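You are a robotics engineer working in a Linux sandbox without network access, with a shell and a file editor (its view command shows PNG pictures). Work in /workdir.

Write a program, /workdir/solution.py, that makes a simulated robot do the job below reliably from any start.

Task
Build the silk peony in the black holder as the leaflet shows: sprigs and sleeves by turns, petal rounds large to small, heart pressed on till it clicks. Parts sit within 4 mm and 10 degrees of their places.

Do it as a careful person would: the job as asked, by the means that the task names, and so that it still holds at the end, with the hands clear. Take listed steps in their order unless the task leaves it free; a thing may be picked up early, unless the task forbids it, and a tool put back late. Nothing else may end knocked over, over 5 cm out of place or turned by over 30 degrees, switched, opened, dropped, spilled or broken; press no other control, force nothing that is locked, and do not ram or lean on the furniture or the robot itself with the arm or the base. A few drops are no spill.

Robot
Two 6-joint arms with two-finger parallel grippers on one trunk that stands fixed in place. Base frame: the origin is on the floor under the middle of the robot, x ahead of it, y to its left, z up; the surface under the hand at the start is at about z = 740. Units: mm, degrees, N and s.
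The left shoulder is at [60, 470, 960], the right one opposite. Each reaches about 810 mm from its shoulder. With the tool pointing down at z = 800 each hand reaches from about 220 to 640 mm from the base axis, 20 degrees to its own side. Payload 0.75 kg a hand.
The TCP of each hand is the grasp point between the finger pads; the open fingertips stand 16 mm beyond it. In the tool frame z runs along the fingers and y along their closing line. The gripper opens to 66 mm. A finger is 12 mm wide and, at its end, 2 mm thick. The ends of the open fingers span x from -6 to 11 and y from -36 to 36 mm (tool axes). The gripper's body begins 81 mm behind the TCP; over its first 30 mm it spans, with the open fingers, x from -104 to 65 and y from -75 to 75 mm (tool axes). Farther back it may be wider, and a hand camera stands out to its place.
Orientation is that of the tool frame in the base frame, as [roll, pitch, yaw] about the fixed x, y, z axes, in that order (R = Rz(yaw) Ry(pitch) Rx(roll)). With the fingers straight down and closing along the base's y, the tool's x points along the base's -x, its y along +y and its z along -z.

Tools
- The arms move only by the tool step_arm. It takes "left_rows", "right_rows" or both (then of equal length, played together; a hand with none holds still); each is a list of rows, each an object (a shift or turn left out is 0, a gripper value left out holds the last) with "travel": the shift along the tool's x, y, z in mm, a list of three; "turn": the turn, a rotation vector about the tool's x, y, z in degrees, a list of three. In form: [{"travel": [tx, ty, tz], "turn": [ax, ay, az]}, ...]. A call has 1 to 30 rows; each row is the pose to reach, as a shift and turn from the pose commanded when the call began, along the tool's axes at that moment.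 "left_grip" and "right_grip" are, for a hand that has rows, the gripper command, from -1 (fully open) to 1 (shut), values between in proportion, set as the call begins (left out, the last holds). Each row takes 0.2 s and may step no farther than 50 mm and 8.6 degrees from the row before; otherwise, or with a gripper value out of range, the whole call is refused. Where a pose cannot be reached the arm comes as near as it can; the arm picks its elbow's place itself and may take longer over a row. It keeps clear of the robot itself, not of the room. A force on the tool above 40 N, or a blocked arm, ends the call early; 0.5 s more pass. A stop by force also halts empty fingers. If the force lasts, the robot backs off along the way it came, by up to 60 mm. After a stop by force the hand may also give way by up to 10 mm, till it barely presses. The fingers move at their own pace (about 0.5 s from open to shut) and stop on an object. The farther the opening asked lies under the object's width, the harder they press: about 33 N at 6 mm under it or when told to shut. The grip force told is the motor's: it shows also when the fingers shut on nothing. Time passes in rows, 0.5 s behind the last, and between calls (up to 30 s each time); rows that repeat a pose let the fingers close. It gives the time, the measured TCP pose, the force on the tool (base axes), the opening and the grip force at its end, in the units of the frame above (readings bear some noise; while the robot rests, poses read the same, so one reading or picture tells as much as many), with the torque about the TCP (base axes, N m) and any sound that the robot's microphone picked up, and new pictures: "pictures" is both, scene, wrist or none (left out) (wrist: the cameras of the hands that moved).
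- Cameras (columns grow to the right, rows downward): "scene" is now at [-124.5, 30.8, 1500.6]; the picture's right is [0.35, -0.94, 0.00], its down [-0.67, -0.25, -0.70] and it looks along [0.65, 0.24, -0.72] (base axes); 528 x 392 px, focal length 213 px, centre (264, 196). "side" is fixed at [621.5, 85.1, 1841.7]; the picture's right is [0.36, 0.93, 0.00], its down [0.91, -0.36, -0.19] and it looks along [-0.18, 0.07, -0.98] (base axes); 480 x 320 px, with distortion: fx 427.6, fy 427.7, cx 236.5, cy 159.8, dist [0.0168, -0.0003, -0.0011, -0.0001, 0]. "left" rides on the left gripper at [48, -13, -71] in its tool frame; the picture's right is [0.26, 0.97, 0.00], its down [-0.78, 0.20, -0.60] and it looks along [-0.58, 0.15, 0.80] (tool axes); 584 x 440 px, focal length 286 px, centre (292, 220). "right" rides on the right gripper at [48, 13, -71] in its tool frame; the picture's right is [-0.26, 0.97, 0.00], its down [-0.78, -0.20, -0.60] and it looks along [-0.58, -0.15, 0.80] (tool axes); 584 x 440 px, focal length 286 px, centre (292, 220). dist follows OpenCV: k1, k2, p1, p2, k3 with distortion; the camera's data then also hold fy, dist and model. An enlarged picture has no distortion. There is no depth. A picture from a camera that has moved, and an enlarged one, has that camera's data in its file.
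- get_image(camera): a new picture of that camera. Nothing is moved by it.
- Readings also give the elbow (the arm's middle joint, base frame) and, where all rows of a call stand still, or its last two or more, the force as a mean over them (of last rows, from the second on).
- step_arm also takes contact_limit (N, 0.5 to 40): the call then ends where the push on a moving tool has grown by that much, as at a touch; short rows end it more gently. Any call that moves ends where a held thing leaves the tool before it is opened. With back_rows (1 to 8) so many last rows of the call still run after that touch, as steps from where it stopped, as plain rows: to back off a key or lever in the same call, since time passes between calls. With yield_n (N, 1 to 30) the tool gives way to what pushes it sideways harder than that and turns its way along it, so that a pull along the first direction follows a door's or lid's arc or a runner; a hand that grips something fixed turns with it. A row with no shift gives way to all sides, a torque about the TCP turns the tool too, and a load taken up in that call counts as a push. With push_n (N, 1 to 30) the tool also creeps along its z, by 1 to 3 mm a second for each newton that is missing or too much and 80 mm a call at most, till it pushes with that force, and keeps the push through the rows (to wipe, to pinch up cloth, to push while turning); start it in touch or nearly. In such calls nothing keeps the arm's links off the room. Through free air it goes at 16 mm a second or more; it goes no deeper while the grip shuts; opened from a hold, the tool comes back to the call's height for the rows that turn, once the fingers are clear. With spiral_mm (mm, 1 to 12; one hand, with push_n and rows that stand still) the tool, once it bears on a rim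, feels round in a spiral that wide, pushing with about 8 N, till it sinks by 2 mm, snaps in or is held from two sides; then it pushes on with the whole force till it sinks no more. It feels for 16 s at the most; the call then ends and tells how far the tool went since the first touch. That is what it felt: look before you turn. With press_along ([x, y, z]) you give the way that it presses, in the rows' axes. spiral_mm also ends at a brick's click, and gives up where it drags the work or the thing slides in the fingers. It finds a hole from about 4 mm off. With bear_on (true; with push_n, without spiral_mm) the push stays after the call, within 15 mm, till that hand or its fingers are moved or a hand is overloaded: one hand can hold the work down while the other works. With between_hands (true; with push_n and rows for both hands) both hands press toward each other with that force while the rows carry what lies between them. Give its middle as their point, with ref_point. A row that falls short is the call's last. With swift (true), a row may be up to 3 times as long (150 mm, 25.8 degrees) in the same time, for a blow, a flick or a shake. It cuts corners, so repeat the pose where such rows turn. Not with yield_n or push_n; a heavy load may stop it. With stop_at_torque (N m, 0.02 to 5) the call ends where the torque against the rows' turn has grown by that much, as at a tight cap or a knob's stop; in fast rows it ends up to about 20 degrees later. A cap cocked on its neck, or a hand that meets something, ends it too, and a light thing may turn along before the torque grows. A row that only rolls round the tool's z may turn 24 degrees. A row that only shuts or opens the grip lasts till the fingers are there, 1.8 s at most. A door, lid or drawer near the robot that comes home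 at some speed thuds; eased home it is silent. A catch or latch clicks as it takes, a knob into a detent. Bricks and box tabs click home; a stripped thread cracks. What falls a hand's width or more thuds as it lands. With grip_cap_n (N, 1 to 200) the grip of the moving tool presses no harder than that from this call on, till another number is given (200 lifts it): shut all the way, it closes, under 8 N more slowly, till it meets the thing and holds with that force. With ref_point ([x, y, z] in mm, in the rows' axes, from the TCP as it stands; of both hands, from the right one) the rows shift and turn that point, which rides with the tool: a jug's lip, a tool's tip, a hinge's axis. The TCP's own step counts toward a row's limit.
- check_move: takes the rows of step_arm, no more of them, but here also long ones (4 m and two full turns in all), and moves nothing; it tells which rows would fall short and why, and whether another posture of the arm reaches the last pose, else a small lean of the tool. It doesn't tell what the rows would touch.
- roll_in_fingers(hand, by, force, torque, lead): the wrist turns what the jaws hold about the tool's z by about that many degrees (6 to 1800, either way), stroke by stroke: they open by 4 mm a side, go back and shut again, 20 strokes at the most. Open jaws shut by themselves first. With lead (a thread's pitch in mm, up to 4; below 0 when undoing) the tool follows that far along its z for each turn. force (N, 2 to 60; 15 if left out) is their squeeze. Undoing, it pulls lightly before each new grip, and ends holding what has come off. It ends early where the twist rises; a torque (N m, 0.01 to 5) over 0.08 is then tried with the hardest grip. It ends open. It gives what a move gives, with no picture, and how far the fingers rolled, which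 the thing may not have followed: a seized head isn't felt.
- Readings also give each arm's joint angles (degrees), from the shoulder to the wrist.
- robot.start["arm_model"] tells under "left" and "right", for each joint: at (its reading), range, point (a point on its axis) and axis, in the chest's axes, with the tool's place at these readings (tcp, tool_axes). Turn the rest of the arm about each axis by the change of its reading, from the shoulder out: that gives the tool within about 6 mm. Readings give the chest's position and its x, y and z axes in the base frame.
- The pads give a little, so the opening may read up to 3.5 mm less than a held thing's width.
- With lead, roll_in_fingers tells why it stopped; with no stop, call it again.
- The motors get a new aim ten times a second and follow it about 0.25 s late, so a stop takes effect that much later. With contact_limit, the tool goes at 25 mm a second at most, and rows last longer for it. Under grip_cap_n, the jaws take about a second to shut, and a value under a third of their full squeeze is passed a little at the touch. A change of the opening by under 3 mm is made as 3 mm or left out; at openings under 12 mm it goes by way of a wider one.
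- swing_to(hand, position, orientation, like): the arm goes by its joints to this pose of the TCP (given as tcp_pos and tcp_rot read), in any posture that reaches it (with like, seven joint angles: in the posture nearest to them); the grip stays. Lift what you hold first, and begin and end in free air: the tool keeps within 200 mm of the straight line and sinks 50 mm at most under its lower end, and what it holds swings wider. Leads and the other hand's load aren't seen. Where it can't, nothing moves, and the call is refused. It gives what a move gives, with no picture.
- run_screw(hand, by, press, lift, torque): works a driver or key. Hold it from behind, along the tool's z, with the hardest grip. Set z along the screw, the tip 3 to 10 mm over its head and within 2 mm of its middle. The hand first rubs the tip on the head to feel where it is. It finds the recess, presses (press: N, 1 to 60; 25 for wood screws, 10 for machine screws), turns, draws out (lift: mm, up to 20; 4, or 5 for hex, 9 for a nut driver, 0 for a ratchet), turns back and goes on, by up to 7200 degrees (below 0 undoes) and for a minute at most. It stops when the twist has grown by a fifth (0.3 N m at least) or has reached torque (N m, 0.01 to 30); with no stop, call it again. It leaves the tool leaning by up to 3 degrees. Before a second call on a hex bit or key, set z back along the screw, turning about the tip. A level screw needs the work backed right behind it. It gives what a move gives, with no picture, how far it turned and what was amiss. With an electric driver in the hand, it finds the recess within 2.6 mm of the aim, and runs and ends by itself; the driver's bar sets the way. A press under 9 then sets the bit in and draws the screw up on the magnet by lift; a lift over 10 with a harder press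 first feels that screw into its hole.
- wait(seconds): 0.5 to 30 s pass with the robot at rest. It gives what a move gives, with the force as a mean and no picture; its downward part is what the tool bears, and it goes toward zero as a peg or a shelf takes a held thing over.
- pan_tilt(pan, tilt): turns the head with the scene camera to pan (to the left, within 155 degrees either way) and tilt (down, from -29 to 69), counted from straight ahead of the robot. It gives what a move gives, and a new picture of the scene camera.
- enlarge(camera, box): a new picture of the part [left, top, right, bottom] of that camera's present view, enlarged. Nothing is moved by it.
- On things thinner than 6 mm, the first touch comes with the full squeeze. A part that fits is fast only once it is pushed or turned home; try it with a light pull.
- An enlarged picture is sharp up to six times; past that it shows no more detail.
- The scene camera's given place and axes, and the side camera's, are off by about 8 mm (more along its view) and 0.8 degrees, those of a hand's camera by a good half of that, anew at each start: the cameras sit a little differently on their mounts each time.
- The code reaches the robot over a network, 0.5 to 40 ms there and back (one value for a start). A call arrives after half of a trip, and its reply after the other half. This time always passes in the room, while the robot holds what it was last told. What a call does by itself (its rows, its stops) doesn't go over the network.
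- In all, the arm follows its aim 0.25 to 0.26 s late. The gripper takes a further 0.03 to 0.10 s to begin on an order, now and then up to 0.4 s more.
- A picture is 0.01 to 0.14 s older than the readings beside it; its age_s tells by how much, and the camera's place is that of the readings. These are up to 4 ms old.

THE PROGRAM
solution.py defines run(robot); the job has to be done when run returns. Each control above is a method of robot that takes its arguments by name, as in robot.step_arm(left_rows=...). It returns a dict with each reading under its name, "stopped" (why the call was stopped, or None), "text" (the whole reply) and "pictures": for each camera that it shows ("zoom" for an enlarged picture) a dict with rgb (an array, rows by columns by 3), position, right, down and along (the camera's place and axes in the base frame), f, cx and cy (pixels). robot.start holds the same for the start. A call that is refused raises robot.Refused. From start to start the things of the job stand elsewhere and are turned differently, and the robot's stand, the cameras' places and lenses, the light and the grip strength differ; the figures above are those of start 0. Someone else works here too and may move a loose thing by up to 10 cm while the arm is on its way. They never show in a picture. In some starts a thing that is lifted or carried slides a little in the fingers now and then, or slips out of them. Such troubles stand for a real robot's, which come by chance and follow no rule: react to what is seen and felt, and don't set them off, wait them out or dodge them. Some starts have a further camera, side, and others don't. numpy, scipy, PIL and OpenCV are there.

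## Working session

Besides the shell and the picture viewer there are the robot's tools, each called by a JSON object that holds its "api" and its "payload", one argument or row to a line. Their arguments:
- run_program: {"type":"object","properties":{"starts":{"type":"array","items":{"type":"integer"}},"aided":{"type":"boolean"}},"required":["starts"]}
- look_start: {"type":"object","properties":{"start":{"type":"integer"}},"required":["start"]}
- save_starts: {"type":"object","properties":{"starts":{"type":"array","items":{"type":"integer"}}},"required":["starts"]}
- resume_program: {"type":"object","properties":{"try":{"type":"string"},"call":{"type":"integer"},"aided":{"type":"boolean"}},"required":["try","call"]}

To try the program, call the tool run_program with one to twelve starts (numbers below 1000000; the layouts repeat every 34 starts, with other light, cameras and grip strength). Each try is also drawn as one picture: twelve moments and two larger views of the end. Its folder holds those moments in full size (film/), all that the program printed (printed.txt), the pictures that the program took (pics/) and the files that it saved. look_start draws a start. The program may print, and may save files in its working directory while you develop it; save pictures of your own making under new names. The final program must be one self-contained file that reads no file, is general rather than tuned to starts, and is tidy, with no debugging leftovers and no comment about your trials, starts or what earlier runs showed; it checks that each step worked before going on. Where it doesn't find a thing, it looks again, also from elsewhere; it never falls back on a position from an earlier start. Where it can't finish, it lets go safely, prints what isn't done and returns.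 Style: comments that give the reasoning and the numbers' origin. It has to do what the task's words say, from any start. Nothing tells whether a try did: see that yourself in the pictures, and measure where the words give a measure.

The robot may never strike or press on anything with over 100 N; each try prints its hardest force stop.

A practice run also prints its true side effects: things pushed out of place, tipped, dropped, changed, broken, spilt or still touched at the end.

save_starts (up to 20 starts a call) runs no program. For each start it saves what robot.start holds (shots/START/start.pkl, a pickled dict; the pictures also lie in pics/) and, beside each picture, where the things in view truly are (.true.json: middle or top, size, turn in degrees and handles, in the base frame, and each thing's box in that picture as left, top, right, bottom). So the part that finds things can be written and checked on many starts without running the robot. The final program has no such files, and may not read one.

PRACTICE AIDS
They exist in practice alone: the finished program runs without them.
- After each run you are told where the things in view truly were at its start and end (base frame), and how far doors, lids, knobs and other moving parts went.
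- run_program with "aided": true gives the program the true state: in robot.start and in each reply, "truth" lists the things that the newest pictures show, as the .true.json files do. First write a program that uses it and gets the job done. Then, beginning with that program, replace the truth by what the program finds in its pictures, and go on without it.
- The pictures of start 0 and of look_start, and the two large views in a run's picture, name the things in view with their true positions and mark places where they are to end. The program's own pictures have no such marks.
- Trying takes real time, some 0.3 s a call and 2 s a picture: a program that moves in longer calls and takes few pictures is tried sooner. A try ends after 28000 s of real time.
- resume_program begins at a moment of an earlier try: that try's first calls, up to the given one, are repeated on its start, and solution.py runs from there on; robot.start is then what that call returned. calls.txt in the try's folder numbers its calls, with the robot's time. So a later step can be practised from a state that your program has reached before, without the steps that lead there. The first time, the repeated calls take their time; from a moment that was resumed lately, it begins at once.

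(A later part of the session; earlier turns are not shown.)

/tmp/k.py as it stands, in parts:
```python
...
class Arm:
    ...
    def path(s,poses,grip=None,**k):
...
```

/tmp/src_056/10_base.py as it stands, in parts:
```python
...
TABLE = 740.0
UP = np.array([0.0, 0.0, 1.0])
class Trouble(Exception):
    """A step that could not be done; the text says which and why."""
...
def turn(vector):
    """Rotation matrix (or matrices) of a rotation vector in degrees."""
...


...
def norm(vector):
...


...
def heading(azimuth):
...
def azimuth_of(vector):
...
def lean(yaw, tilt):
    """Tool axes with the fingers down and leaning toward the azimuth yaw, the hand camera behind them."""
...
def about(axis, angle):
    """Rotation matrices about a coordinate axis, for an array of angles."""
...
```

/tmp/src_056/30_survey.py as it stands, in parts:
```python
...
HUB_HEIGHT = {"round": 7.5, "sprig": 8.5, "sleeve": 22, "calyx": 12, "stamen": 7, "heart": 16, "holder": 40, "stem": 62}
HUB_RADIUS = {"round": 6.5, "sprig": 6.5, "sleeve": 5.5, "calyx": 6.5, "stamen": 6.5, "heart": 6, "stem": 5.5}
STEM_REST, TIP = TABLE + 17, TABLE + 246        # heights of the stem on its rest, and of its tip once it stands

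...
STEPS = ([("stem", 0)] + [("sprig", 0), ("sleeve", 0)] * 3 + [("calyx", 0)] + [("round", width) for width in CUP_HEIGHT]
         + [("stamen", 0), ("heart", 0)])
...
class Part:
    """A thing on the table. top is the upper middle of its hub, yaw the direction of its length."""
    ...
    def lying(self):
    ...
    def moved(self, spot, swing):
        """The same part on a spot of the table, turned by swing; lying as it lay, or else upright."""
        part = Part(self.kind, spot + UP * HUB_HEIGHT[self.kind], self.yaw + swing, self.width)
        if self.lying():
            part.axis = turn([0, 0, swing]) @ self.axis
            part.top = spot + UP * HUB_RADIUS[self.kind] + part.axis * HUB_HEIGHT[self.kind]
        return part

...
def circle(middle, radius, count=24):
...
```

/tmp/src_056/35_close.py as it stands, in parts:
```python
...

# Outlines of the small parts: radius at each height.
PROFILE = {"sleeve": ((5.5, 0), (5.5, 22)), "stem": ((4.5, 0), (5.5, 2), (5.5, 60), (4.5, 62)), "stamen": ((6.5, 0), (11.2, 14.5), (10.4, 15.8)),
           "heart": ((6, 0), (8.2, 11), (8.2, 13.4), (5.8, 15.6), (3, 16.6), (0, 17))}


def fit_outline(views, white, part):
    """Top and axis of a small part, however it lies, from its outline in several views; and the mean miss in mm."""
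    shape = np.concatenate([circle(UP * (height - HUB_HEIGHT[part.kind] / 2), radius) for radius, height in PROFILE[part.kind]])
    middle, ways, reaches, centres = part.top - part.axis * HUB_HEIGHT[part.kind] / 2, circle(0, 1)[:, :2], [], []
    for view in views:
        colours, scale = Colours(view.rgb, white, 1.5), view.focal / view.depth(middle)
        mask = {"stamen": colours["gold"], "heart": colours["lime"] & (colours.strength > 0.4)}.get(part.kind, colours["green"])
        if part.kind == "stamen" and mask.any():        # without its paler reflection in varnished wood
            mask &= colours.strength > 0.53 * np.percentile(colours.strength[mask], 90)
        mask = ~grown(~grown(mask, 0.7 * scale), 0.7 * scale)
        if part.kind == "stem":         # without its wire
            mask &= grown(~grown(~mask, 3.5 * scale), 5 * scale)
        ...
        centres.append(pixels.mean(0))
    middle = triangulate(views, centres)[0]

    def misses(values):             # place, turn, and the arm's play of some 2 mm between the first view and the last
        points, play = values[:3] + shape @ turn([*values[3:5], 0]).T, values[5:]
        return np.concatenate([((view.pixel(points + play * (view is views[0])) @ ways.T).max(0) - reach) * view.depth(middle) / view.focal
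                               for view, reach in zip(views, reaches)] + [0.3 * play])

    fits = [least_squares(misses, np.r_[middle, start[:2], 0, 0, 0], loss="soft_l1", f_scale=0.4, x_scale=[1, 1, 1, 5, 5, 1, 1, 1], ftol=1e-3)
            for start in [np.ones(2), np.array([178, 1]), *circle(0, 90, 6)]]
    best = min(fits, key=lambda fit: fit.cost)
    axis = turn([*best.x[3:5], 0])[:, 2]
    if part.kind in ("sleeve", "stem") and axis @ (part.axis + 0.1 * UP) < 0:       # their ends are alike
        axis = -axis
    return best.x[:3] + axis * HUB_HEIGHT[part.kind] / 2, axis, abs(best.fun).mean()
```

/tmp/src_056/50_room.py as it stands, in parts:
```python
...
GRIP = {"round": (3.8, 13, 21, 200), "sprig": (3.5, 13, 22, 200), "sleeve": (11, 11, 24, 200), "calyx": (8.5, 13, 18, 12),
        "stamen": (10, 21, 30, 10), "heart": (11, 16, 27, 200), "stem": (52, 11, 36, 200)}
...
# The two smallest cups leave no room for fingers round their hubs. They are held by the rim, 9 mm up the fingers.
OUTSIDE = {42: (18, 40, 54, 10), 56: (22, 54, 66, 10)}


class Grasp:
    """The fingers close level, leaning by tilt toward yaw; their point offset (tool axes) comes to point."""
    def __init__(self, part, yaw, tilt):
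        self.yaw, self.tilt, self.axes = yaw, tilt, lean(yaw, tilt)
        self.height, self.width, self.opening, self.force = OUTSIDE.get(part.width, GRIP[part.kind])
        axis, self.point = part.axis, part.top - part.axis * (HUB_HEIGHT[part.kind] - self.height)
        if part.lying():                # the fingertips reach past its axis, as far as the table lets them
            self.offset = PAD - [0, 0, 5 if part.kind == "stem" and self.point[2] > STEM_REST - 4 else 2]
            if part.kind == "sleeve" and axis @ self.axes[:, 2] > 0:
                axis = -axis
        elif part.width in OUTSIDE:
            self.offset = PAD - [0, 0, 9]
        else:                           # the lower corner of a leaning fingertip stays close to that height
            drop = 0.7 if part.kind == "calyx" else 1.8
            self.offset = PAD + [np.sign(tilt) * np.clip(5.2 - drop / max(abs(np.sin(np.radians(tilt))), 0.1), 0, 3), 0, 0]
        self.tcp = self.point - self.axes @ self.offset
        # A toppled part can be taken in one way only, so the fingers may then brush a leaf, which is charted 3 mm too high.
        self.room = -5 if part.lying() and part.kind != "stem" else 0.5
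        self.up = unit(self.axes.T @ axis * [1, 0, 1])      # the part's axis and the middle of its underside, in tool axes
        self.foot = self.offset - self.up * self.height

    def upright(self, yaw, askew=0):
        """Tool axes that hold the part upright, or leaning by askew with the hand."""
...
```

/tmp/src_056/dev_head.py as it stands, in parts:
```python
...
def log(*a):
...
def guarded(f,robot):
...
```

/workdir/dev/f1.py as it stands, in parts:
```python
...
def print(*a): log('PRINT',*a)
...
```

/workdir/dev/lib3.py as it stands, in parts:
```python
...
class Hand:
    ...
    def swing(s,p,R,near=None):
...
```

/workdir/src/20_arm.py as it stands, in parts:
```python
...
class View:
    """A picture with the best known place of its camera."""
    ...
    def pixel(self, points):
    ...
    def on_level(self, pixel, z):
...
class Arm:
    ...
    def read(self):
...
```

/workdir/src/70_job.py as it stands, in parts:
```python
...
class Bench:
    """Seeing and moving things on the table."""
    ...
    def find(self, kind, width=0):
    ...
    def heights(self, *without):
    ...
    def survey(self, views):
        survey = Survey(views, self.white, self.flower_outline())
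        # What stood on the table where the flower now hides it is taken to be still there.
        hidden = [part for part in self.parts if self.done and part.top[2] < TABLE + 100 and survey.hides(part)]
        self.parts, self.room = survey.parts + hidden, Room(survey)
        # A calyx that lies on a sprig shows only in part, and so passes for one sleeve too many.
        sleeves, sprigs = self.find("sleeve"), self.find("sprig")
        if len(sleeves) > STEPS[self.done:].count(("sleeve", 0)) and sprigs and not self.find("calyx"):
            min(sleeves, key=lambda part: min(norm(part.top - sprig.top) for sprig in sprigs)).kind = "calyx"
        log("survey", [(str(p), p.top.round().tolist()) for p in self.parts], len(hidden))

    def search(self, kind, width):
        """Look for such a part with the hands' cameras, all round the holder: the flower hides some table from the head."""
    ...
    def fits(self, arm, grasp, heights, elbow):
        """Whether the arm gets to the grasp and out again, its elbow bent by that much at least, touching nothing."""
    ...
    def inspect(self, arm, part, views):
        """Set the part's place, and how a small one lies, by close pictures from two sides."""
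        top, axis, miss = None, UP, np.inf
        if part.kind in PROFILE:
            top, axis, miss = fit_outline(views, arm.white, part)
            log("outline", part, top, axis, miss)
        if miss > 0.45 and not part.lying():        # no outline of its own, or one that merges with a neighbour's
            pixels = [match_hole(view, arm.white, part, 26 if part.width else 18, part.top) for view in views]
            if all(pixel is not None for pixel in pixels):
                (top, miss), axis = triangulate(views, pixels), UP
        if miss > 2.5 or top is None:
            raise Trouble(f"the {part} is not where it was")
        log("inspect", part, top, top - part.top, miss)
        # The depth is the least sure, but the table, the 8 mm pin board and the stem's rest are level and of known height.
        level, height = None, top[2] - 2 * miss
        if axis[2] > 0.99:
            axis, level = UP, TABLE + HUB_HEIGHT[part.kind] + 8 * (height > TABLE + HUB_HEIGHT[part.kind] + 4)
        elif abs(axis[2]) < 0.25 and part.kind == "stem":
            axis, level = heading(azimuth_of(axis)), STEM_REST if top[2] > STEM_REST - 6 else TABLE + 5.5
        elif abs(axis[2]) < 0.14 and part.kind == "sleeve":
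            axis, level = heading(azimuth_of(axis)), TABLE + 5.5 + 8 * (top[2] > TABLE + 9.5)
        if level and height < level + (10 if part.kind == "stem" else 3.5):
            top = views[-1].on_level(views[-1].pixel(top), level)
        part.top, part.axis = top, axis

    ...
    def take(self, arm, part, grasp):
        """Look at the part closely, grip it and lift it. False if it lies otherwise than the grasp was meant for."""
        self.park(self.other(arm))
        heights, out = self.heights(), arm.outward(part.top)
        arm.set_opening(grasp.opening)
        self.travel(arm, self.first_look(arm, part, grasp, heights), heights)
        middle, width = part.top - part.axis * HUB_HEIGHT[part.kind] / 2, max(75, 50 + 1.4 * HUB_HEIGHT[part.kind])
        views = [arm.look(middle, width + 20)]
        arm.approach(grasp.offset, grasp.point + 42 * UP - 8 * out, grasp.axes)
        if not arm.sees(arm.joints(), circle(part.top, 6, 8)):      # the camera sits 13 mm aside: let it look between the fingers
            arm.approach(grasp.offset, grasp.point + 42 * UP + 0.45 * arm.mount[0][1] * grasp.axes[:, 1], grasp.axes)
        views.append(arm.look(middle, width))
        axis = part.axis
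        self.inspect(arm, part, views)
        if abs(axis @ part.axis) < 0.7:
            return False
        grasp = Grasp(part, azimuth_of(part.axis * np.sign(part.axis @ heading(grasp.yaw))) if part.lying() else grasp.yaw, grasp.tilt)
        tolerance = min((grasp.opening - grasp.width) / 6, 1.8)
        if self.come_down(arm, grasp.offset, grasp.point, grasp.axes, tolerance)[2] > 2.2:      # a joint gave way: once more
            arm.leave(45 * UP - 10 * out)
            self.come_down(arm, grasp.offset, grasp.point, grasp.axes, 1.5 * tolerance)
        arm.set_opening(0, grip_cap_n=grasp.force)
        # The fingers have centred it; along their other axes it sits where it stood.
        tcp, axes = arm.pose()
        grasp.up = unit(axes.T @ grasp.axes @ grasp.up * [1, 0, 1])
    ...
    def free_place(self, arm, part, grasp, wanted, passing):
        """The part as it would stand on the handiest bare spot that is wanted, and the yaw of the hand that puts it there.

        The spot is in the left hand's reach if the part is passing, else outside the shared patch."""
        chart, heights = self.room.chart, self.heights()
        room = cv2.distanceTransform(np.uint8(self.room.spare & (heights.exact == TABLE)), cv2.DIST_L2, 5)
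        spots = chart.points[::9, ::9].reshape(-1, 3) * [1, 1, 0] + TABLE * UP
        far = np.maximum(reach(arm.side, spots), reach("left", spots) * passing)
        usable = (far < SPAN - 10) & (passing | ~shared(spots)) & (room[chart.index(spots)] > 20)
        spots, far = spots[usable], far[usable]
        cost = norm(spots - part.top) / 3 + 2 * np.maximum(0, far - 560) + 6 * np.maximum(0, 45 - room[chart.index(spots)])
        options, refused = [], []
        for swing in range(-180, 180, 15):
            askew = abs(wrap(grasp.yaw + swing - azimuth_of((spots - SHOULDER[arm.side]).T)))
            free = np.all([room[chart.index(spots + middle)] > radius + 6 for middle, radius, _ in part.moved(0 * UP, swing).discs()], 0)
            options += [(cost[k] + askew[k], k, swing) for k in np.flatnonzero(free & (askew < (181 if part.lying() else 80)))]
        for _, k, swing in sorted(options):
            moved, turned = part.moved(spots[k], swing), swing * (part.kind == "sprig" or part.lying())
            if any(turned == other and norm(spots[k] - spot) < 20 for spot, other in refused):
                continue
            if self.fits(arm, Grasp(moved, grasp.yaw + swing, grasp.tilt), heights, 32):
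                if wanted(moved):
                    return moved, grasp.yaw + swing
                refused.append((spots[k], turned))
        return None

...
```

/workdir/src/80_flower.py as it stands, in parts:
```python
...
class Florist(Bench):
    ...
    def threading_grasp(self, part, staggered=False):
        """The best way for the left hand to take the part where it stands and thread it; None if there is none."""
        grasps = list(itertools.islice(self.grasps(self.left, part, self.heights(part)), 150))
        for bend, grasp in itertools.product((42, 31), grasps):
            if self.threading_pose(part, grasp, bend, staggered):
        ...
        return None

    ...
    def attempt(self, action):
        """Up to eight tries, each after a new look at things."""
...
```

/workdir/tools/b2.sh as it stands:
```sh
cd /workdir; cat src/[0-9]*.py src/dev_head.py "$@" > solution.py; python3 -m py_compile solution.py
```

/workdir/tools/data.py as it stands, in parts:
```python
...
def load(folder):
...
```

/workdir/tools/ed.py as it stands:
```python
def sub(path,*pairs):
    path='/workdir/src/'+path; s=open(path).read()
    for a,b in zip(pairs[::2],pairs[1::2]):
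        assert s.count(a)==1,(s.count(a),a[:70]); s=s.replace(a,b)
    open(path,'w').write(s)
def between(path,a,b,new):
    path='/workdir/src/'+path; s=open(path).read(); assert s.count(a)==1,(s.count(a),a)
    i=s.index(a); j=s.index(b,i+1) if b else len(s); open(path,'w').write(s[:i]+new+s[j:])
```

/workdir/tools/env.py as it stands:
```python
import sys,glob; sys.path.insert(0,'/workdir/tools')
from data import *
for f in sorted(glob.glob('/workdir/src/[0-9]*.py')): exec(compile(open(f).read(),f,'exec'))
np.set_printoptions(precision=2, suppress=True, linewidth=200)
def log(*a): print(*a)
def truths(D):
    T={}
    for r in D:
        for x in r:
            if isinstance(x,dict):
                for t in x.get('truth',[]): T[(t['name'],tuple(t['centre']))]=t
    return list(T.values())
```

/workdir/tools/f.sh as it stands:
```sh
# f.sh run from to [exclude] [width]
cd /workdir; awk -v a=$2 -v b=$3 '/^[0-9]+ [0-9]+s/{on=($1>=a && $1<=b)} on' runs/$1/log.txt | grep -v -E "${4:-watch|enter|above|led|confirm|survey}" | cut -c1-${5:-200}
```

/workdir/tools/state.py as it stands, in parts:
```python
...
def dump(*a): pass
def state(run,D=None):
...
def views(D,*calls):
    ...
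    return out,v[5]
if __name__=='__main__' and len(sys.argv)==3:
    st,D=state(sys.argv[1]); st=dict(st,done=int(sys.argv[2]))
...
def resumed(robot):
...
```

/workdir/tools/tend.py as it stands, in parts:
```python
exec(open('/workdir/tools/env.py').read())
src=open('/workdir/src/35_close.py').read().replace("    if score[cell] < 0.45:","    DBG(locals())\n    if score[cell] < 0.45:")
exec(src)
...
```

View /workdir/view/a.png

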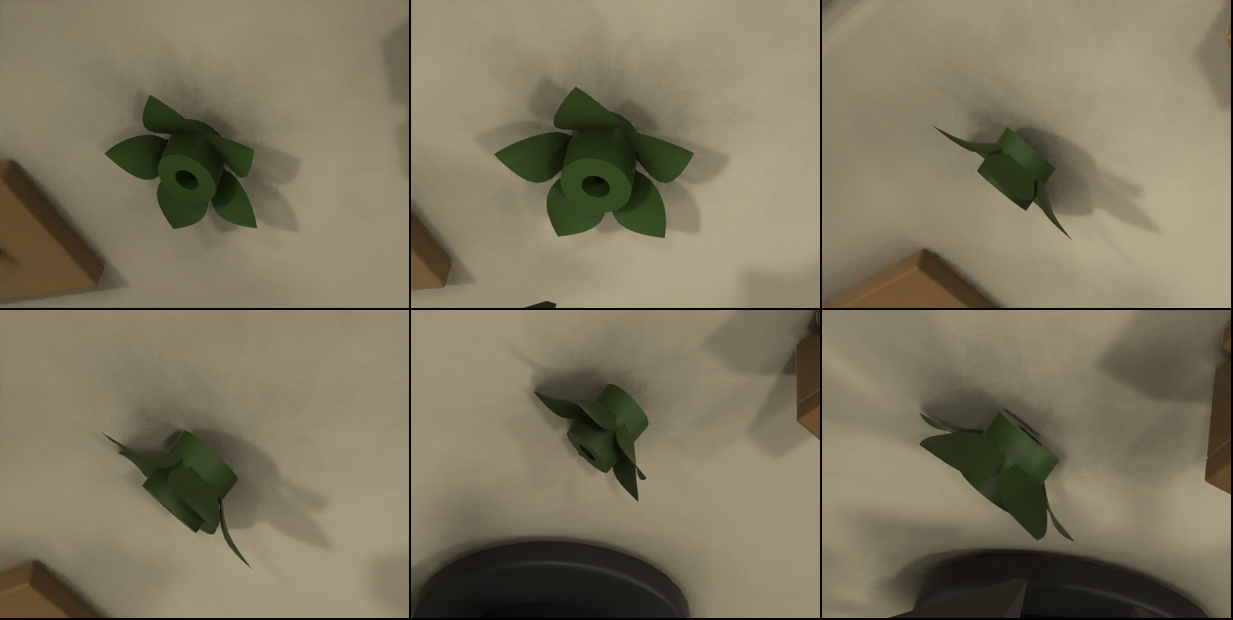

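```bash
cd /workdir && cat > /tmp/cal_pairs.py <<'E'
exec(open('/workdir/tools/state.py').read())
import os
P=[]
for d in sorted(glob.glob('/workdir/runs/05[68]_*')):
    run=os.path.basename(d); L=open(d+'/log.txt').read().split('\n'); D=None
    for i,l in enumerate(L):
        m=re.search(r's inspect calyx \[([^\]]*)\] \[([^\]]*)\]',l); t='TROUBLE the calyx is not where' in l
        if m or t:
            D=D or load(run); c=int(l.split()[0]); cs=[r[1] for r in D if r[0]=='enlarge' and r[1]<=c][-2:]
            V,w=views(D,*cs)
            guess=np.array(m[1].split(),float)-np.array(m[2].split(),float) if m else V[1].on_level(V[1].size/2,746)+6*UP
            P.append((run,c,V,w,guess,m and np.array(m[1].split(),float)))
pickle.dump([(a,b,[vars(v) for v in V],*r) for a,b,V,*r in P],open('/tmp/calyx.pkl','wb'))
E
python3 /tmp/cal_pairs.py; cat > /tmp/a.py <<'E'
exec(open('/workdir/tools/state.py').read())
P=pickle.load(open('/tmp/calyx.pkl','rb'))
PROFILE['calyx']=((6.5,0),(15.5,9.5),(6.5,12))
for run,c,V,w,guess,top in P:
    vs=[]
    for d in V: v=View.__new__(View); v.__dict__=d; vs.append(v)
    t,a,m=fit_outline(vs,w,Part('calyx',guess))
    if t is None or a[2]<.97 or top is None or m>.8: print(run[-3:],c,t,a,round(m,2),top)
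print(len(P))
E
python3 /tmp/a.py
```

```text
154 664 [ 519.64 -356.16  762.22] [ 0.01 -0.02 -1.  ] 0.87 [ 530.01 -355.18  751.05]
154 691 [367.09 -78.12 762.95] [-0.01  0.04  1.  ] 0.84 [378.25 -78.05 751.38]
155 601 [588.46 108.09 760.71] [ 0.    0.01 -1.  ] 0.83 [591.21  98.39 753.38]
157 613 [ 534.19 -306.7   760.27] [ 0.03  0.01 -1.  ] 0.84 [ 542.95 -305.41  751.02]
157 642 [417.83 -47.67 763.34] [-0.01 -0.02 -1.  ] 0.86 [426.5  -56.42 751.11]
158 636 [ 442.96 -323.18  762.98] [ 0.02 -0.   -1.  ] 0.86 [ 452.74 -321.84  753.1 ]
158 661 [425.15 -42.16 762.69] [-0.01  0.01 -1.  ] 0.91 [431.92 -49.13 751.47]
159 558 [401.67 -93.49 765.02] [-0.01  0.02  1.  ] 0.86 [ 409.32 -103.07  751.82]
160 574 [420.25  29.24 761.38] [ 0.   -0.01 -1.  ] 0.91 [427.71  22.26 750.64]
162 573 [ 500.22 -326.52  762.62] [ 0.02 -0.02 -1.  ] 0.87 [ 511.05 -324.99  750.07]
162 601 [377.38   9.27 762.71] [ 0.01 -0.02 -1.  ] 0.85 [385.17   3.24 752.12]
163 694 [ 540.8  -184.89  762.23] [ 0.   -0.02 -1.  ] 0.85 [ 550.57 -181.73  752.25]
163 721 [367.11 -74.72 760.98] [ 0.01  0.   -1.  ] 0.92 [378.31 -76.67 750.75]
170 632 [386.7  -14.2  770.09] [ 0.19 -0.13  0.97] 0.99 [390.55 -19.88 752.28]
183 562 [300.31  -3.95 765.49] [ 0.   -0.01  1.  ] 0.84 [304.77 -16.63 752.19]
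185 81 [468.02 -93.56 762.59] [-0.02  0.01  1.  ] 0.86 [ 475.77 -102.65  751.16]
187 524 [ 433.37 -349.13  761.09] [ 0.02 -0.01 -1.  ] 0.86 [ 443.77 -347.73  750.81]
187 549 [320.02  25.79 764.43] [0.01 0.02 1.  ] 0.87 [324.49  14.96 752.03]
156 560 [ 664.11 -267.35  761.25] [-0.   -0.01 -1.  ] 0.86 [ 675.77 -266.22  751.59]
156 599 [323.31  18.54 760.34] [ 0.01 -0.02 -1.  ] 0.88 [332.44  11.91 750.89]
161 810 [ 526.18 -269.97  762.57] [ 0.02 -0.   -1.  ] 0.84 [ 535.85 -267.5   752.24]
161 847 [342.43 -27.75 764.35] [-0.01  0.03  1.  ] 0.85 [351.87 -32.99 752.99]
161 902 [346.32 -41.78 743.46] [ 0.18 -0.83  0.53] 0.43 None
161 939 [338.62 -36.19 753.23] [ 0.07 -0.67  0.73] 0.17 None
161 976 [347.09 -42.35 742.06] [ 0.19 -0.83  0.52] 0.39 None
161 1013 [347.01 -42.29 742.2 ] [ 0.18 -0.83  0.52] 0.39 [360.32 -62.55 714.06]
161 1048 [339.07 -47.47 765.21] [-0.01  0.01  1.  ] 0.85 [349.54 -53.1  751.52]
161 1104 [403.08   1.81 745.49] [ 0.77 -0.33  0.55] 0.75 None
164 100 [ 434.39 -229.13  821.7 ] [-0.77 -0.14 -0.63] 2.84 [ 472.65 -210.74  759.48]
164 565 [ 558.22 -237.25  762.13] [-0.    0.01 -1.  ] 0.87 [ 569.81 -234.24  750.33]
164 604 [416.64  17.48 765.12] [0.01 0.02 1.  ] 0.87 [425.13   9.34 752.36]
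164 633 [486.93  14.28 763.01] [-0.03 -0.    1.  ] 0.82 [497.89  12.25 751.66]
164 675 [462.9   41.15 762.93] [-0.04  0.01  1.  ] 0.83 [473.29  35.86 750.91]
164 715 [450.87  54.22 764.15] [-0.01  0.01  1.  ] 0.83 [459.41  46.89 751.74]
165 621 [ 302.07 -364.96  763.53] [ 0.01 -0.03 -1.  ] 0.95 [ 309.37 -359.05  753.84]
165 646 [314.53  25.77 765.97] [-0.02  0.02  1.  ] 0.92 [324.27  21.66 749.13]
165 678 [314.49  26.3  761.24] [-0. -0. -1.] 0.9 [323.61  22.82 749.99]
165 718 [311.26  20.69 760.55] [ 0.   -0.02 -1.  ] 0.88 [316.95  13.59 750.63]
165 760 [304.03  31.01 760.67] [ 0.01 -0.02 -1.  ] 0.88 [311.68  25.44 750.33]
166 97 [541.21  82.28 762.35] [ 0.01 -0.02 -1.  ] 0.9 [550.06  77.69 751.85]
169 629 [ 558.12 -160.67  762.39] [ 0.02 -0.01 -1.  ] 0.88 [ 566.81 -157.65  752.18]
169 667 [414.86  -3.55 765.15] [0.   0.01 1.  ] 0.92 [422.14 -13.08 751.2 ]
171 623 [ 456.6  -299.05  762.11] [ 0.01 -0.02 -1.  ] 0.87 [ 467.58 -297.43  749.4 ]
171 662 [352.81  63.62 760.26] [ 0.01 -0.03 -1.  ] 0.89 [359.29  57.15 749.65]
172 565 [ 590.64 -250.07  762.08] [ 0.02  0.   -1.  ] 0.87 [ 602.75 -247.76  749.03]
172 604 [322.85  29.43 758.68] [0.14 0.75 0.65] 0.87 [326.19  23.74 751.82]
172 636 [336.2   16.34 763.38] [0.01 0.03 1.  ] 0.87 [340.37   6.54 751.02]
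173 651 [ 522.21 -144.03  763.42] [ 0.03 -0.01 -1.  ] 0.85 [ 530.18 -139.2   753.34]
173 693 [ 505.52 -158.65  762.72] [ 0.03  0.01 -1.  ] 0.88 [ 514.88 -153.45  750.45]
173 727 None None inf None
173 749 [ 447.95 -113.23  763.5 ] [0. 0. 1.] 0.81 [ 455.24 -122.04  752.78]
174 661 [ 510.7  -285.83  761.52] [ 0.02  0.01 -1.  ] 0.85 [ 519.58 -284.    751.59]
174 700 [370.39 -79.79 763.41] [-0.02  0.02  1.  ] 0.85 [380.46 -80.94 752.36]
174 744 [366.64 -44.32 763.18] [ 0.07 -0.04 -1.  ] 0.93 [365.76 -47.5  750.9 ]
174 784 [361.16 -32.67 769.45] [-0.06  0.09  0.99] 0.89 [361.75 -36.1  750.33]
174 826 [353.96 -26.61 765.93] [-0.13  0.36 -0.92] 1.1 [354.14 -31.78 751.77]
175 565 [ 401.11 -314.77  761.3 ] [ 0.02 -0.02 -1.  ] 0.9 [ 410.17 -317.09  749.4 ]
175 600 [308.75  69.79 760.25] [-0. -0. -1.] 0.88 [316.6   60.26 750.61]
61
```

```bash
cd /workdir && python3 - <<'E'
exec(open('tools/ed.py').read())
sub('35_close.py','''# Outlines of the small parts: radius at each height.
PROFILE = {"sleeve": ((5.5, 0), (5.5, 22)), "stem": ((4.5, 0), (5.5, 2), (5.5, 60), (4.5, 62)), "stamen": ((6.5, 0), (11.2, 14.5), (10.4, 15.8)),
           "heart": ((6, 0), (8.2, 11), (8.2, 13.4), (5.8, 15.6), (3, 16.6), (0, 17))}
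''','''# Outlines of the small parts: radius at each height. All are round but for the five tips of the calyx's sepals.
SEPAL_TIPS = 18, 10
PROFILE = {"sleeve": ((5.5, 0), (5.5, 22)), "stem": ((4.5, 0), (5.5, 2), (5.5, 60), (4.5, 62)), "stamen": ((6.5, 0), (11.2, 14.5), (10.4, 15.8)),
           "heart": ((6, 0), (8.2, 11), (8.2, 13.4), (5.8, 15.6), (3, 16.6), (0, 17)), "calyx": ((6.5, 0), SEPAL_TIPS, (6.5, 12))}
''','''    shape = np.concatenate([circle(UP * (height - HUB_HEIGHT[part.kind] / 2), radius) for radius, height in PROFILE[part.kind]])
''','''    shape = np.concatenate([circle(UP * (height - HUB_HEIGHT[part.kind] / 2), radius, 5 if (radius, height) == SEPAL_TIPS else 24)
                            for radius, height in PROFILE[part.kind]])
''','''        points, play = values[:3] + shape @ turn([*values[3:5], 0]).T, values[5:]
''','''        points, play = values[:3] + shape @ (turn([*values[3:5], 0]) @ about(2, values[5] * (part.kind == "calyx"))).T, values[6:]
''','''np.r_[middle, start[:2], 0, 0, 0], loss="soft_l1", f_scale=0.4, x_scale=[1, 1, 1, 5, 5, 1, 1, 1], ftol=1e-3)''',
'''np.r_[middle, start[:2], np.zeros(4)], loss="soft_l1", f_scale=0.4, x_scale=np.repeat([1, 5, 1], 3), ftol=1e-3)''')
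E
cat > /tmp/a.py <<'E'
exec(open('/workdir/tools/state.py').read())
P=pickle.load(open('/tmp/calyx.pkl','rb'))
for tips in eval(sys.argv[1]):
  SEPAL_TIPS=tips; PROFILE['calyx']=((6.5,0),tips,(6.5,12)); R=[]
  for run,c,V,w,guess,top in P[::int(sys.argv[2])]:
    vs=[]
    for d in V: v=View.__new__(View); v.__dict__=d; vs.append(v)
    t,a,m=fit_outline(vs,w,Part('calyx',guess))
    if t is None or a[2]<.97 or top is None or m>.45:
        if len(sys.argv)>3: print(run[-3:],c,t,a,round(m,2),top)
    if t is not None and top is not None: R.append(np.r_[t-top,a[2],m])
  print(tips,np.median(R,0),np.percentile(np.abs(R),90,axis=0))
E
python3 /tmp/a.py "[(17,10),(18,10),(19,10),(18,9),(18,11),(19,11)]" 5
```

```text
Traceback (most recent call last):
  File "/tmp/a.py", line 1, in <module>
    exec(open('/workdir/tools/state.py').read())
    ~~~~^^^^^^^^^^^^^^^^^^^^^^^^^^^^^^^^^^^^^^^^
  File "<string>", line 33, in <module>
  File "<string>", line 6, in state
  File "/workdir/tools/data.py", line 4, in load
    with open(f'/workdir/runs/{folder}/data.pkl','rb') as f:
         ~~~~^^^^^^^^^^^^^^^^^^^^^^^^^^^^^^^^^^^^^^^^^
FileNotFoundError: [Errno 2] No such file or directory: '/workdir/runs/[(17,10),(18,10),(19,10),(18,9),(18,11),(19,11)]/data.pkl'
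```

```bash
cd /workdir && sed -i "s/if __name__=='__main__' and len(sys.argv)==3:/if sys.argv[0].endswith('state.py'):/" tools/state.py && python3 /tmp/a.py "[(17,10),(18,10),(19,10),(18,9),(18,11),(19,11)]" 5
```

```text
(17, 10) [-6.49 -0.02 10.62  1.    0.12] [ 7.57  6.25 11.95  1.    0.12]
(18, 10) [-2.55 -0.11  4.53  1.    0.07] [3.5  2.73 5.6  1.   0.07]
(19, 10) [ 1.11 -0.33 -1.46  1.    0.04] [1.79 1.04 2.07 1.   0.06]
(18, 9) [-2.55 -0.11  5.69  1.    0.07] [3.5  2.73 7.2  1.   0.07]
(18, 11) [-2.55 -0.11  3.69  1.    0.07] [3.49 2.59 5.2  1.   0.07]
(19, 11) [ 1.11 -0.32 -2.46  1.    0.04] [1.79 1.06 3.05 1.   0.06]
```

```bash
cd /workdir && cat > /tmp/a.py <<'E'
exec(open('/workdir/tools/state.py').read())
import time
P=pickle.load(open('/tmp/calyx.pkl','rb'))
for tips in eval(sys.argv[1]):
  SEPAL_TIPS=tips; PROFILE['calyx']=((6.5,0),tips,(6.5,12)); R=[]; t0=time.time()
  for run,c,V,w,guess,top in P:
    vs=[]
    for d in V: v=View.__new__(View); v.__dict__=d; vs.append(v)
    t,a,m=fit_outline(vs,w,Part('calyx',guess))
    snap=lambda p:vs[1].on_level(vs[1].pixel(p),752)
    if t is None or a[2]<.99 or top is None or m>.2 or norm(snap(t)-snap(top))>.6: print(run[-3:],c,t,a,round(m,2),top, t is not None and top is not None and snap(t)-snap(top))
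    else: R.append(np.r_[snap(t)-snap(top),t[2],top[2],a[2],m])
  print(tips,np.median(R,0),np.std(R,axis=0),(time.time()-t0)/len(P))
E
python3 /tmp/a.py "[(18.8,10)]"
```

```text
154 664 [ 530.21 -355.44  751.71] [0. 0. 1.] 0.03 [ 530.01 -355.18  751.05] [ 0.68 -0.22  0.  ]
154 691 [378.6  -78.09 751.1 ] [0.01 0.03 1.  ] 0.36 [378.25 -78.05 751.38] [ 0.06 -0.05  0.  ]
170 632 [391.47 -20.55 749.81] [-0.17  0.12 -0.98] 0.65 [390.55 -19.88 752.28] [0.06 0.41 0.  ]
161 810 [ 537.04 -267.4   747.45] [ 0.  0. -1.] 0.04 [ 535.85 -267.5   752.24] [-2.1  -0.69  0.  ]
161 902 [354.99 -48.29 731.65] [-0.01 -0.61  0.8 ] 0.58 None False
161 939 [344.58 -44.35 743.17] [ 0.03 -0.59  0.81] 0.29 None False
161 976 [355.77 -49.22 729.97] [-0.01 -0.6   0.8 ] 0.55 None False
161 1013 [355.98 -48.78 730.66] [-0.01 -0.61  0.8 ] 0.55 [360.32 -62.55 714.06] [6.3 1.4 0. ]
161 1104 [407.42   1.61 742.44] [ 0.67 -0.38  0.64] 0.76 None False
164 100 [ 435.73 -229.14  820.79] [-0.78 -0.2  -0.59] 2.61 [ 472.65 -210.74  759.48] [-11.32  -6.6    0.  ]
164 565 [ 569.21 -234.66  747.84] [ 0.  0. -1.] 0.03 [ 569.81 -234.24  750.33] [-2.39 -0.85  0.  ]
164 633 [498.57  11.93 751.65] [0. 0. 1.] 0.06 [497.89  12.25 751.66] [ 0.67 -0.32  0.  ]
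164 715 [459.78  46.41 751.86] [0. 0. 1.] 0.05 [459.41  46.89 751.74] [ 0.46 -0.56  0.  ]
171 623 [ 467.38 -297.7   751.33] [-0.  0.  1.] 0.04 [ 467.58 -297.43  749.4 ] [ 1.16 -0.09  0.  ]
172 604 [328.03  13.43 742.63] [-0.09 -0.77 -0.63] 0.39 [326.19  23.74 751.82] [-2.23 -1.39  0.  ]
173 651 [ 531.13 -139.01  753.13] [ 0. -0.  1.] 0.04 [ 530.18 -139.2   753.34] [0.82 0.12 0.  ]
173 693 [ 514.6  -153.91  752.41] [-0.01 -0.    1.  ] 0.04 [ 514.88 -153.45  750.45] [0.94 0.17 0.  ]
173 727 None None inf None False
174 744 [365.98 -47.46 746.73] [ 0.03  0.03 -1.  ] 0.2 [365.76 -47.5  750.9 ] [0.31 0.73 0.  ]
174 826 [353.78 -30.84 749.33] [-0.14  0.27 -0.95] 0.49 [354.14 -31.78 751.77] [-0.31  1.38  0.  ]
175 565 [ 409.47 -317.11  751.86] [-0. -0.  1.] 0.04 [ 410.17 -317.09  749.4 ] [ 0.78 -0.41  0.  ]
(18.8, 10) [  0.33  -0.13   0.   751.67 751.5    1.     0.04] [0.13 0.12 0.   0.6  1.13 0.   0.01] 0.11743219563218414
```

```bash
cd /workdir && cp /tmp/src_056/35_close.py src/35_close.py && python3 - <<'E'
exec(open('tools/ed.py').read())
sub('35_close.py','''           "heart": ((6, 0), (8.2, 11), (8.2, 13.4), (5.8, 15.6), (3, 16.6), (0, 17))}
''','''           "heart": ((6, 0), (8.2, 11), (8.2, 13.4), (5.8, 15.6), (3, 16.6), (0, 17)), "calyx": ((6.5, 0), (15.5, 9.5), (6.5, 12))}
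''')
sub('30_survey.py','''STEM_REST, TIP =''','''TIPPED = 49                                     # degrees by which the calyx leans when it rests on two of its sepals
STEM_REST, TIP =''','''        """The same part on a spot of the table, turned by swing; lying as it lay, or else upright."""''',
'''        """The same part on a spot of the table, turned by swing. What lay stays lying, but for the calyx."""''',
'''        if self.lying():
            part.axis = turn''','''        if self.lying() and self.kind != "calyx":
            part.axis = turn''')
sub('50_room.py','''OUTSIDE = {42: (18, 40, 54, 10), 56: (22, 54, 66, 10)}
''','''OUTSIDE = {42: (18, 40, 54, 10), 56: (22, 54, 66, 10)}
SEPALS = 3, 35, 50, 10          # a tipped calyx is pinched between the tips of two sepals, only to set it up again
''','''        self.height, self.width, self.opening, self.force = OUTSIDE.get(part.width, GRIP[part.kind])
''','''        grip = SEPALS if part.kind == "calyx" and part.lying() else OUTSIDE.get(part.width, GRIP[part.kind])
        self.height, self.width, self.opening, self.force = grip
''')
sub('70_job.py','''        # A calyx that lies on a sprig shows only in part, and so passes for one sleeve too many.
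''','''        # A calyx that is tipped or lies on a sprig shows only in part, and so passes for one sleeve too many.
''','''        if len(sleeves) > STEPS[self.done:].count(("sleeve", 0)) and sprigs and not self.find("calyx"):
            min(sleeves, key=lambda part: min(norm(part.top - sprig.top) for sprig in sprigs)).kind = "calyx"
''','''        if len(sleeves) > STEPS[self.done:].count(("sleeve", 0)) and not self.find("calyx"):
            min(sleeves, key=lambda part: min((norm(part.top - sprig.top) for sprig in sprigs), default=0)).kind = "calyx"
''','''        if miss > 0.45 and not part.lying():        # no outline of its own, or one that merges with a neighbour's
''','''        if miss > 0.45 and not part.lying():        # no round outline of its own, or one that merges with a neighbour's
''','''        if miss > 2.5 or top is None:
            raise Trouble(f"the {part} is not where it was")
''','''        if miss > 2.5 or top is None or axis[2] < -0.5:
            raise Trouble(f"the {part} is not where it was, or stands on its head")
''','''        level, height = None, top[2] - 2 * miss
''','''        height = top[2] - 2 * miss
''','''        if level and height < level''','''        else:                           # it rests on the lowest point of its outline
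            if part.kind == "calyx":
                axis = lean(azimuth_of(axis), 180 - TIPPED)[:, 2]
            level = TABLE + max((HUB_HEIGHT[part.kind] - z) * axis[2] + radius * norm(axis[:2]) for radius, z in PROFILE[part.kind])
        if height < level''','''        axis = part.axis
        self.inspect(arm, part, views)
        if abs(axis @ part.axis) < 0.7:
            return False
''','''        top, axis = part.top, part.axis
        self.inspect(arm, part, views)
        if abs(axis @ part.axis) < 0.7 or norm((top - part.top)[:2]) > 15:
            return False
''','''        """Look at the part closely, grip it and lift it. False if it lies otherwise than the grasp was meant for."""''',
'''        """Look at the part closely, grip it and lift it. False if it lies otherwise or elsewhere than the grasp was meant for."""''',
'''            if self.fits(arm, Grasp(moved, grasp.yaw + swing, grasp.tilt), heights, 32):
''','''            if self.fits(arm, Grasp(moved, grasp.yaw + swing, grasp.tilt + TIPPED * (part.lying() and not moved.lying())), heights, 32):
''')
sub('80_flower.py','''        grasps = list(itertools.islice(self.grasps(self.left, part, self.heights(part)), 150))
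''','''        if part.kind == "calyx" and part.lying():
            return None
        grasps = list(itertools.islice(self.grasps(self.left, part, self.heights(part)), 150))
''')
E
cat > /tmp/a.py <<'E'
exec(open('/workdir/tools/state.py').read())
P=pickle.load(open('/tmp/calyx.pkl','rb'))
def log(*a): pass
class A: pass
for run,c,V,w,guess,top in P:
    vs=[]
    for d in V: v=View.__new__(View); v.__dict__=d; vs.append(v)
    A.white=w; p=Part('calyx',guess)
    try: Bench.inspect(None,A,p,vs)
    except Trouble as e: print(run[-3:],c,e); continue
    if top is None or p.lying() or norm((p.top-top)[:2])>2.5: print(run[-3:],c,p.top,p.axis,top)
D=load('058_start165')
for cs,g in (((1304,1306),[325,24,747]),((1339,1341),[316,-11,747]),((1359,1361),[316,-11,747])):
    vs,A.white=views(D,*cs); p=Part('stamen',g)
    try: Bench.inspect(None,A,p,vs); print(p.top,p.axis)
    except Trouble as e: print(e)
E
python3 /tmp/a.py
```

```text
161 902 [338.65 -34.75 753.34] [ 0.16 -0.74  0.66] None
161 939 [338.55 -36.07 753.34] [ 0.08 -0.75  0.66] None
161 976 [338.44 -34.16 753.34] [ 0.16 -0.74  0.66] None
161 1013 [338.01 -34.2  753.34] [ 0.16 -0.74  0.66] [360.32 -62.55 714.06]
161 1104 [390.09   1.34 753.34] [ 0.69 -0.3   0.66] None
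173 727 the calyx is not where it was, or stands on its head
the stamen is not where it was, or stands on its head
[317.41  -9.87 748.44] [ 0.58 -0.75  0.33]
[317.44  -9.92 748.45] [ 0.57 -0.75  0.33]
```

```bash
cd /workdir && python3 - <<'E'
exec(open('tools/ed.py').read())
sub('70_job.py','axis = lean(azimuth_of(axis), 180 - TIPPED)[:, 2]','axis = turn(TIPPED * heading(azimuth_of(axis) + 90)) @ UP')
E
cat > dev/r3.py <<'E'
def main(robot):
    B=resumed(robot); end=min(len(STEPS),B.done+1)
    while B.done<end: B.attempt(B.step)
    log('DONE')
def run(robot): guarded(main,robot)
E
python3 tools/state.py 058_start161 7 && sh tools/b2.sh dev/r.py dev/r3.py; sed -n 872,874p runs/058_start161/calls.txt | cut -c1-100
```

```text
872 1236.7 s enlarge
873 1236.7 s enlarge
874 1236.8 s enlarge
```

{"api": "resume_program", "payload": {
  "try": "058_start161",
  "call": 873
}}

```text
start 161: the program ran to its end; ended at 1454 s after 185 calls; force stops 0; side effects: none; picture: runs/059_start161/film.png
truly, at the start (base frame, mm): stem holder middle [479.0, 44.0, 760.0], turned 54.0 degrees; flower stem middle [364.0, 86.0, 757.0], turned 174.0 degrees; leaf sprig middle [443.0, -295.0, 746.0], turned -90.0 degrees; stem sleeve middle [370.0, -128.0, 759.0], turned -61.0 degrees; leaf sprig middle [509.0, -330.0, 746.0], turned -78.0 degrees; stem sleeve middle [447.0, -144.0, 751.0], turned 47.0 degrees; leaf sprig middle [604.0, -294.0, 746.0], turned -82.0 degrees; stem sleeve middle [334.0, -464.0, 751.0], turned 172.0 degrees; calyx middle [538.0, -260.0, 746.0], turned -179.0 degrees; petal round middle [753.0, 392.0, 747.0], turned -39.0 degrees; petal round middle [489.0, 210.0, 751.0], turned 3.0 degrees; petal round middle [476.0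, 350.0, 754.0], turned -35.0 degrees; petal round middle [617.0, 176.0, 754.0], turned -7.0 degrees; petal round middle [638.0, -84.0, 753.0], turned 6.0 degrees; petal round middle [442.0, -86.0, 752.0], turned 21.0 degrees; petal round middle [540.0, -76.0, 750.0], turned 36.0 degrees
truly, at the end (base frame, mm): stem holder middle [479.0, 44.0, 760.0], turned 54.0 degrees; flower stem middle [479.0, 44.0, 868.0], turned -115.0 degrees; leaf sprig middle [479.0, 44.0, 818.0], turned -58.0 degrees; stem sleeve middle [479.0, 44.0, 832.0], turned -36.0 degrees; leaf sprig middle [479.0, 44.0, 849.0], turned 157.0 degrees; stem sleeve middle [479.0, 45.0, 863.0], turned 56.0 degrees; leaf sprig middle [478.0, 44.0, 879.0], turned 17.0 degrees; stem sleeve middle [479.0, 44.0, 894.0], turned -68.0 degrees; calyx middle [479.0, 44.0, 911.0], turned -156.0 degrees; petal round middle [753.0, 392.0, 747.0], turned -39.0 degrees; petal round middle [489.0, 210.0, 751.0], turned 3.0 degrees; petal round middle [476.0, 353.0, 754.0], turned -40.0 degrees; petal round middle [617.0, 176.0, 754.0], turned -7.0 degrees; petal round middle [638.0, -84.0, 753.0], turned 6.0 degrees; petal round middle [393.0, 306.0, 752.0], turned 34.0 degrees; petal round middle [540.0, -76.0, 750.0], turned 36.0 degrees
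```

```bash
cd /workdir && sh tools/f.sh 059_start161 0 200 "watch|enter|travel|opened" 200 | cut -c1-200; python3 tools/pics.py 059_start161 4 0.45 left 0-140
```

```text
13 1248s survey [('112 mm petal round', [492.0, 204.0, 748.0]), ('122 mm petal round', [755.0, 382.0, 748.0]), ('98 mm petal round', [481.0, 347.0, 748.0]), ('70 mm petal round', [637.0, -91.0, 748.0]
18 1259s outline calyx [346.06 -40.66 743.61] [ 0.25 -0.87  0.42] 0.8713437766466421
18 1259s inspect calyx [342.35 -32.55 752.73] [ 4.93  0.14 -9.27] 0.04336338113361598
24 1265s down [-0.14 -0.36 -0.03] [-0.1  -0.18  0.31] [4.7 4.2 5.6 6.  6.2 5.1]
25 1268s gripped calyx 3.2 -46.10670652957868 30 [-0.51 -0.   -0.86] [15.76  0.   23.  ]
25 1268s TROUBLE the calyx was not gripped
32 1278s confirm ('sprig', 0) 19.0
33 1278s confirm ('sleeve', 0) 22.0
41 1278s survey [('122 mm petal round', [755.0, 382.0, 748.0]), ('112 mm petal round', [492.0, 204.0, 748.0]), ('98 mm petal round', [481.0, 347.0, 748.0]), ('70 mm petal round', [637.0, -91.0, 748.0]
46 1288s outline calyx [326.8   -1.48 764.69] [0.01 0.02 1.  ] 0.8985385350616295
46 1288s inspect calyx [336.39 -10.28 750.85] [-1.6  -1.1  -1.15] 0.20493332077614562
56 1298s down [-1.75  2.18 -2.33] [-2.08 -1.01  0.08] [4.5 5.1 5.  5.1 5.  7.7 5.8 5.1 8.  8. ]
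57 1299s gripped calyx 11.6 -44.87998710775607 30 [-0.53 -0.   -0.85] [11.53  0.   22.78]
69 1322s sight calyx mouth [ 0.32 -0.89  0.6 ] 0.09 end [ 0.96 -0.87  0.83] 0.01
90 1345s above 13 [-1.22  0.15 -0.8 ]
97 1351s TROUBLE the calyx did not go in
102 1358s confirm ('sprig', 0) 19.0
103 1358s confirm ('sleeve', 0) 22.0
111 1358s survey [('112 mm petal round', [492.0, 204.0, 748.0]), ('98 mm petal round', [481.0, 347.0, 748.0]), ('122 mm petal round', [755.0, 382.0, 748.0]), ('70 mm petal round', [637.0, -91.0, 748.0
119 1373s down [-0.74  0.34 -0.55] [-0.31 -0.16 -0.28] [5.7 4.1 4.6 5.5 5.9 5.2 4.6]
126 1380s outline calyx [350.93 -12.83 767.17] [ 0.03 -0.01  1.  ] 0.8426950759088164
126 1380s inspect calyx [363.29 -19.01 751.28] [ 2.29  1.99 -0.72] 0.21464772724658776
136 1390s down [-2.34  2.23 -1.94] [-1.22 -1.01  0.07] [5.4 4.7 5.1 4.8 6.3 5.9 7.7 9.5 7.7 7.4]
137 1391s gripped calyx 11.6 -28.490260904545693 34 [-0.57 -0.   -0.82] [12.72  0.   22.19]
148 1412s sight calyx mouth [ 0.25 -0.29  0.39] 0.27 end [ 1.02 -0.71  0.44] 0.12
169 1433s above 13 [ 0.07 -0.2  -1.25]
181 1446s led 78.5 [ 0.56 -0.2  78.5 ]
185 1454s confirm ('calyx', 0) 24.0
185 1454s DONE
6
```

View /workdir/view/a.png

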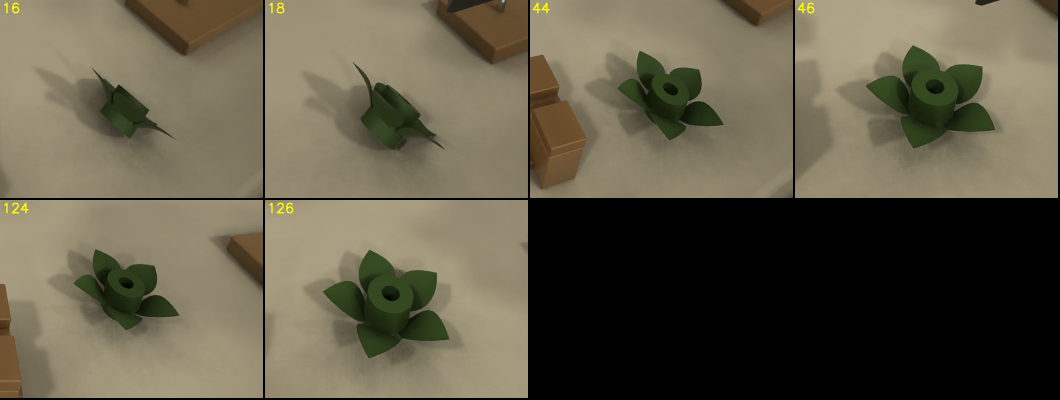

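```bash
cd /workdir && python3 - <<'E'
exec(open('tools/ed.py').read())
sub('70_job.py','''        if miss > 0.45 and not part.lying():        # no round outline of its own, or one that merges with a neighbour's
''','''        tipped = part.kind == "calyx" and miss < 1.2 and 0.3 < axis[2] < 0.85       # shadows under its sepals would pass for its hole
        if miss > 0.45 and not (tipped or part.lying()):        # no round outline of its own, or one that merges with a neighbour's
''','''            if part.kind == "calyx":
                axis = turn(''','''            if tipped:
                axis = turn(''')
E
sh tools/b2.sh dev/r.py dev/r3.py
```

```text
(no output)
```

{"api": "resume_program", "payload": {
  "try": "058_start161",
  "call": 873
}}

```text
start 161: the program ran to its end; ended at 1594 s after 290 calls; force stops 0; side effects: none; picture: runs/060_start161/film.png
truly, at the start (base frame, mm): stem holder middle [479.0, 44.0, 760.0], turned 54.0 degrees; flower stem middle [364.0, 86.0, 757.0], turned 174.0 degrees; leaf sprig middle [443.0, -295.0, 746.0], turned -90.0 degrees; stem sleeve middle [370.0, -128.0, 759.0], turned -61.0 degrees; leaf sprig middle [509.0, -330.0, 746.0], turned -78.0 degrees; stem sleeve middle [447.0, -144.0, 751.0], turned 47.0 degrees; leaf sprig middle [604.0, -294.0, 746.0], turned -82.0 degrees; stem sleeve middle [334.0, -464.0, 751.0], turned 172.0 degrees; calyx middle [538.0, -260.0, 746.0], turned -179.0 degrees; petal round middle [753.0, 392.0, 747.0], turned -39.0 degrees; petal round middle [489.0, 210.0, 751.0], turned 3.0 degrees; petal round middle [476.0, 350.0, 754.0], turned -35.0 degrees; petal round middle [617.0, 176.0, 754.0], turned -7.0 degrees; petal round middle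 [638.0, -84.0, 753.0], turned 6.0 degrees; petal round middle [442.0, -86.0, 752.0], turned 21.0 degrees; petal round middle [540.0, -76.0, 750.0], turned 36.0 degrees
truly, at the end (base frame, mm): stem holder middle [479.0, 44.0, 760.0], turned 54.0 degrees; flower stem middle [479.0, 44.0, 868.0], turned -115.0 degrees; leaf sprig middle [479.0, 44.0, 818.0], turned -58.0 degrees; leaf sprig middle [479.0, 44.0, 849.0], turned 158.0 degrees; leaf sprig middle [479.0, 44.0, 880.0], turned 17.0 degrees; stem sleeve middle [479.0, 44.0, 894.0], turned -68.0 degrees; calyx middle [337.0, -27.0, 748.0], turned -113.0 degrees; petal round middle [753.0, 392.0, 747.0], turned -39.0 degrees; petal round middle [489.0, 210.0, 751.0], turned 3.0 degrees; petal round middle [476.0, 353.0, 754.0], turned -40.0 degrees; petal round middle [617.0, 176.0, 754.0], turned -7.0 degrees; petal round middle [638.0, -84.0, 753.0], turned 6.0 degrees; petal round middle [393.0, 306.0, 752.0], turned 34.0 degrees; petal round middle [540.0, -76.0, 750.0], turned 36.0 degrees; stamen ring middle [376.0, 251.0, 748.0], turned 18.0 degrees; flower heart middle [410.0, -349.0, 748.0], turned 42.0 degrees
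```

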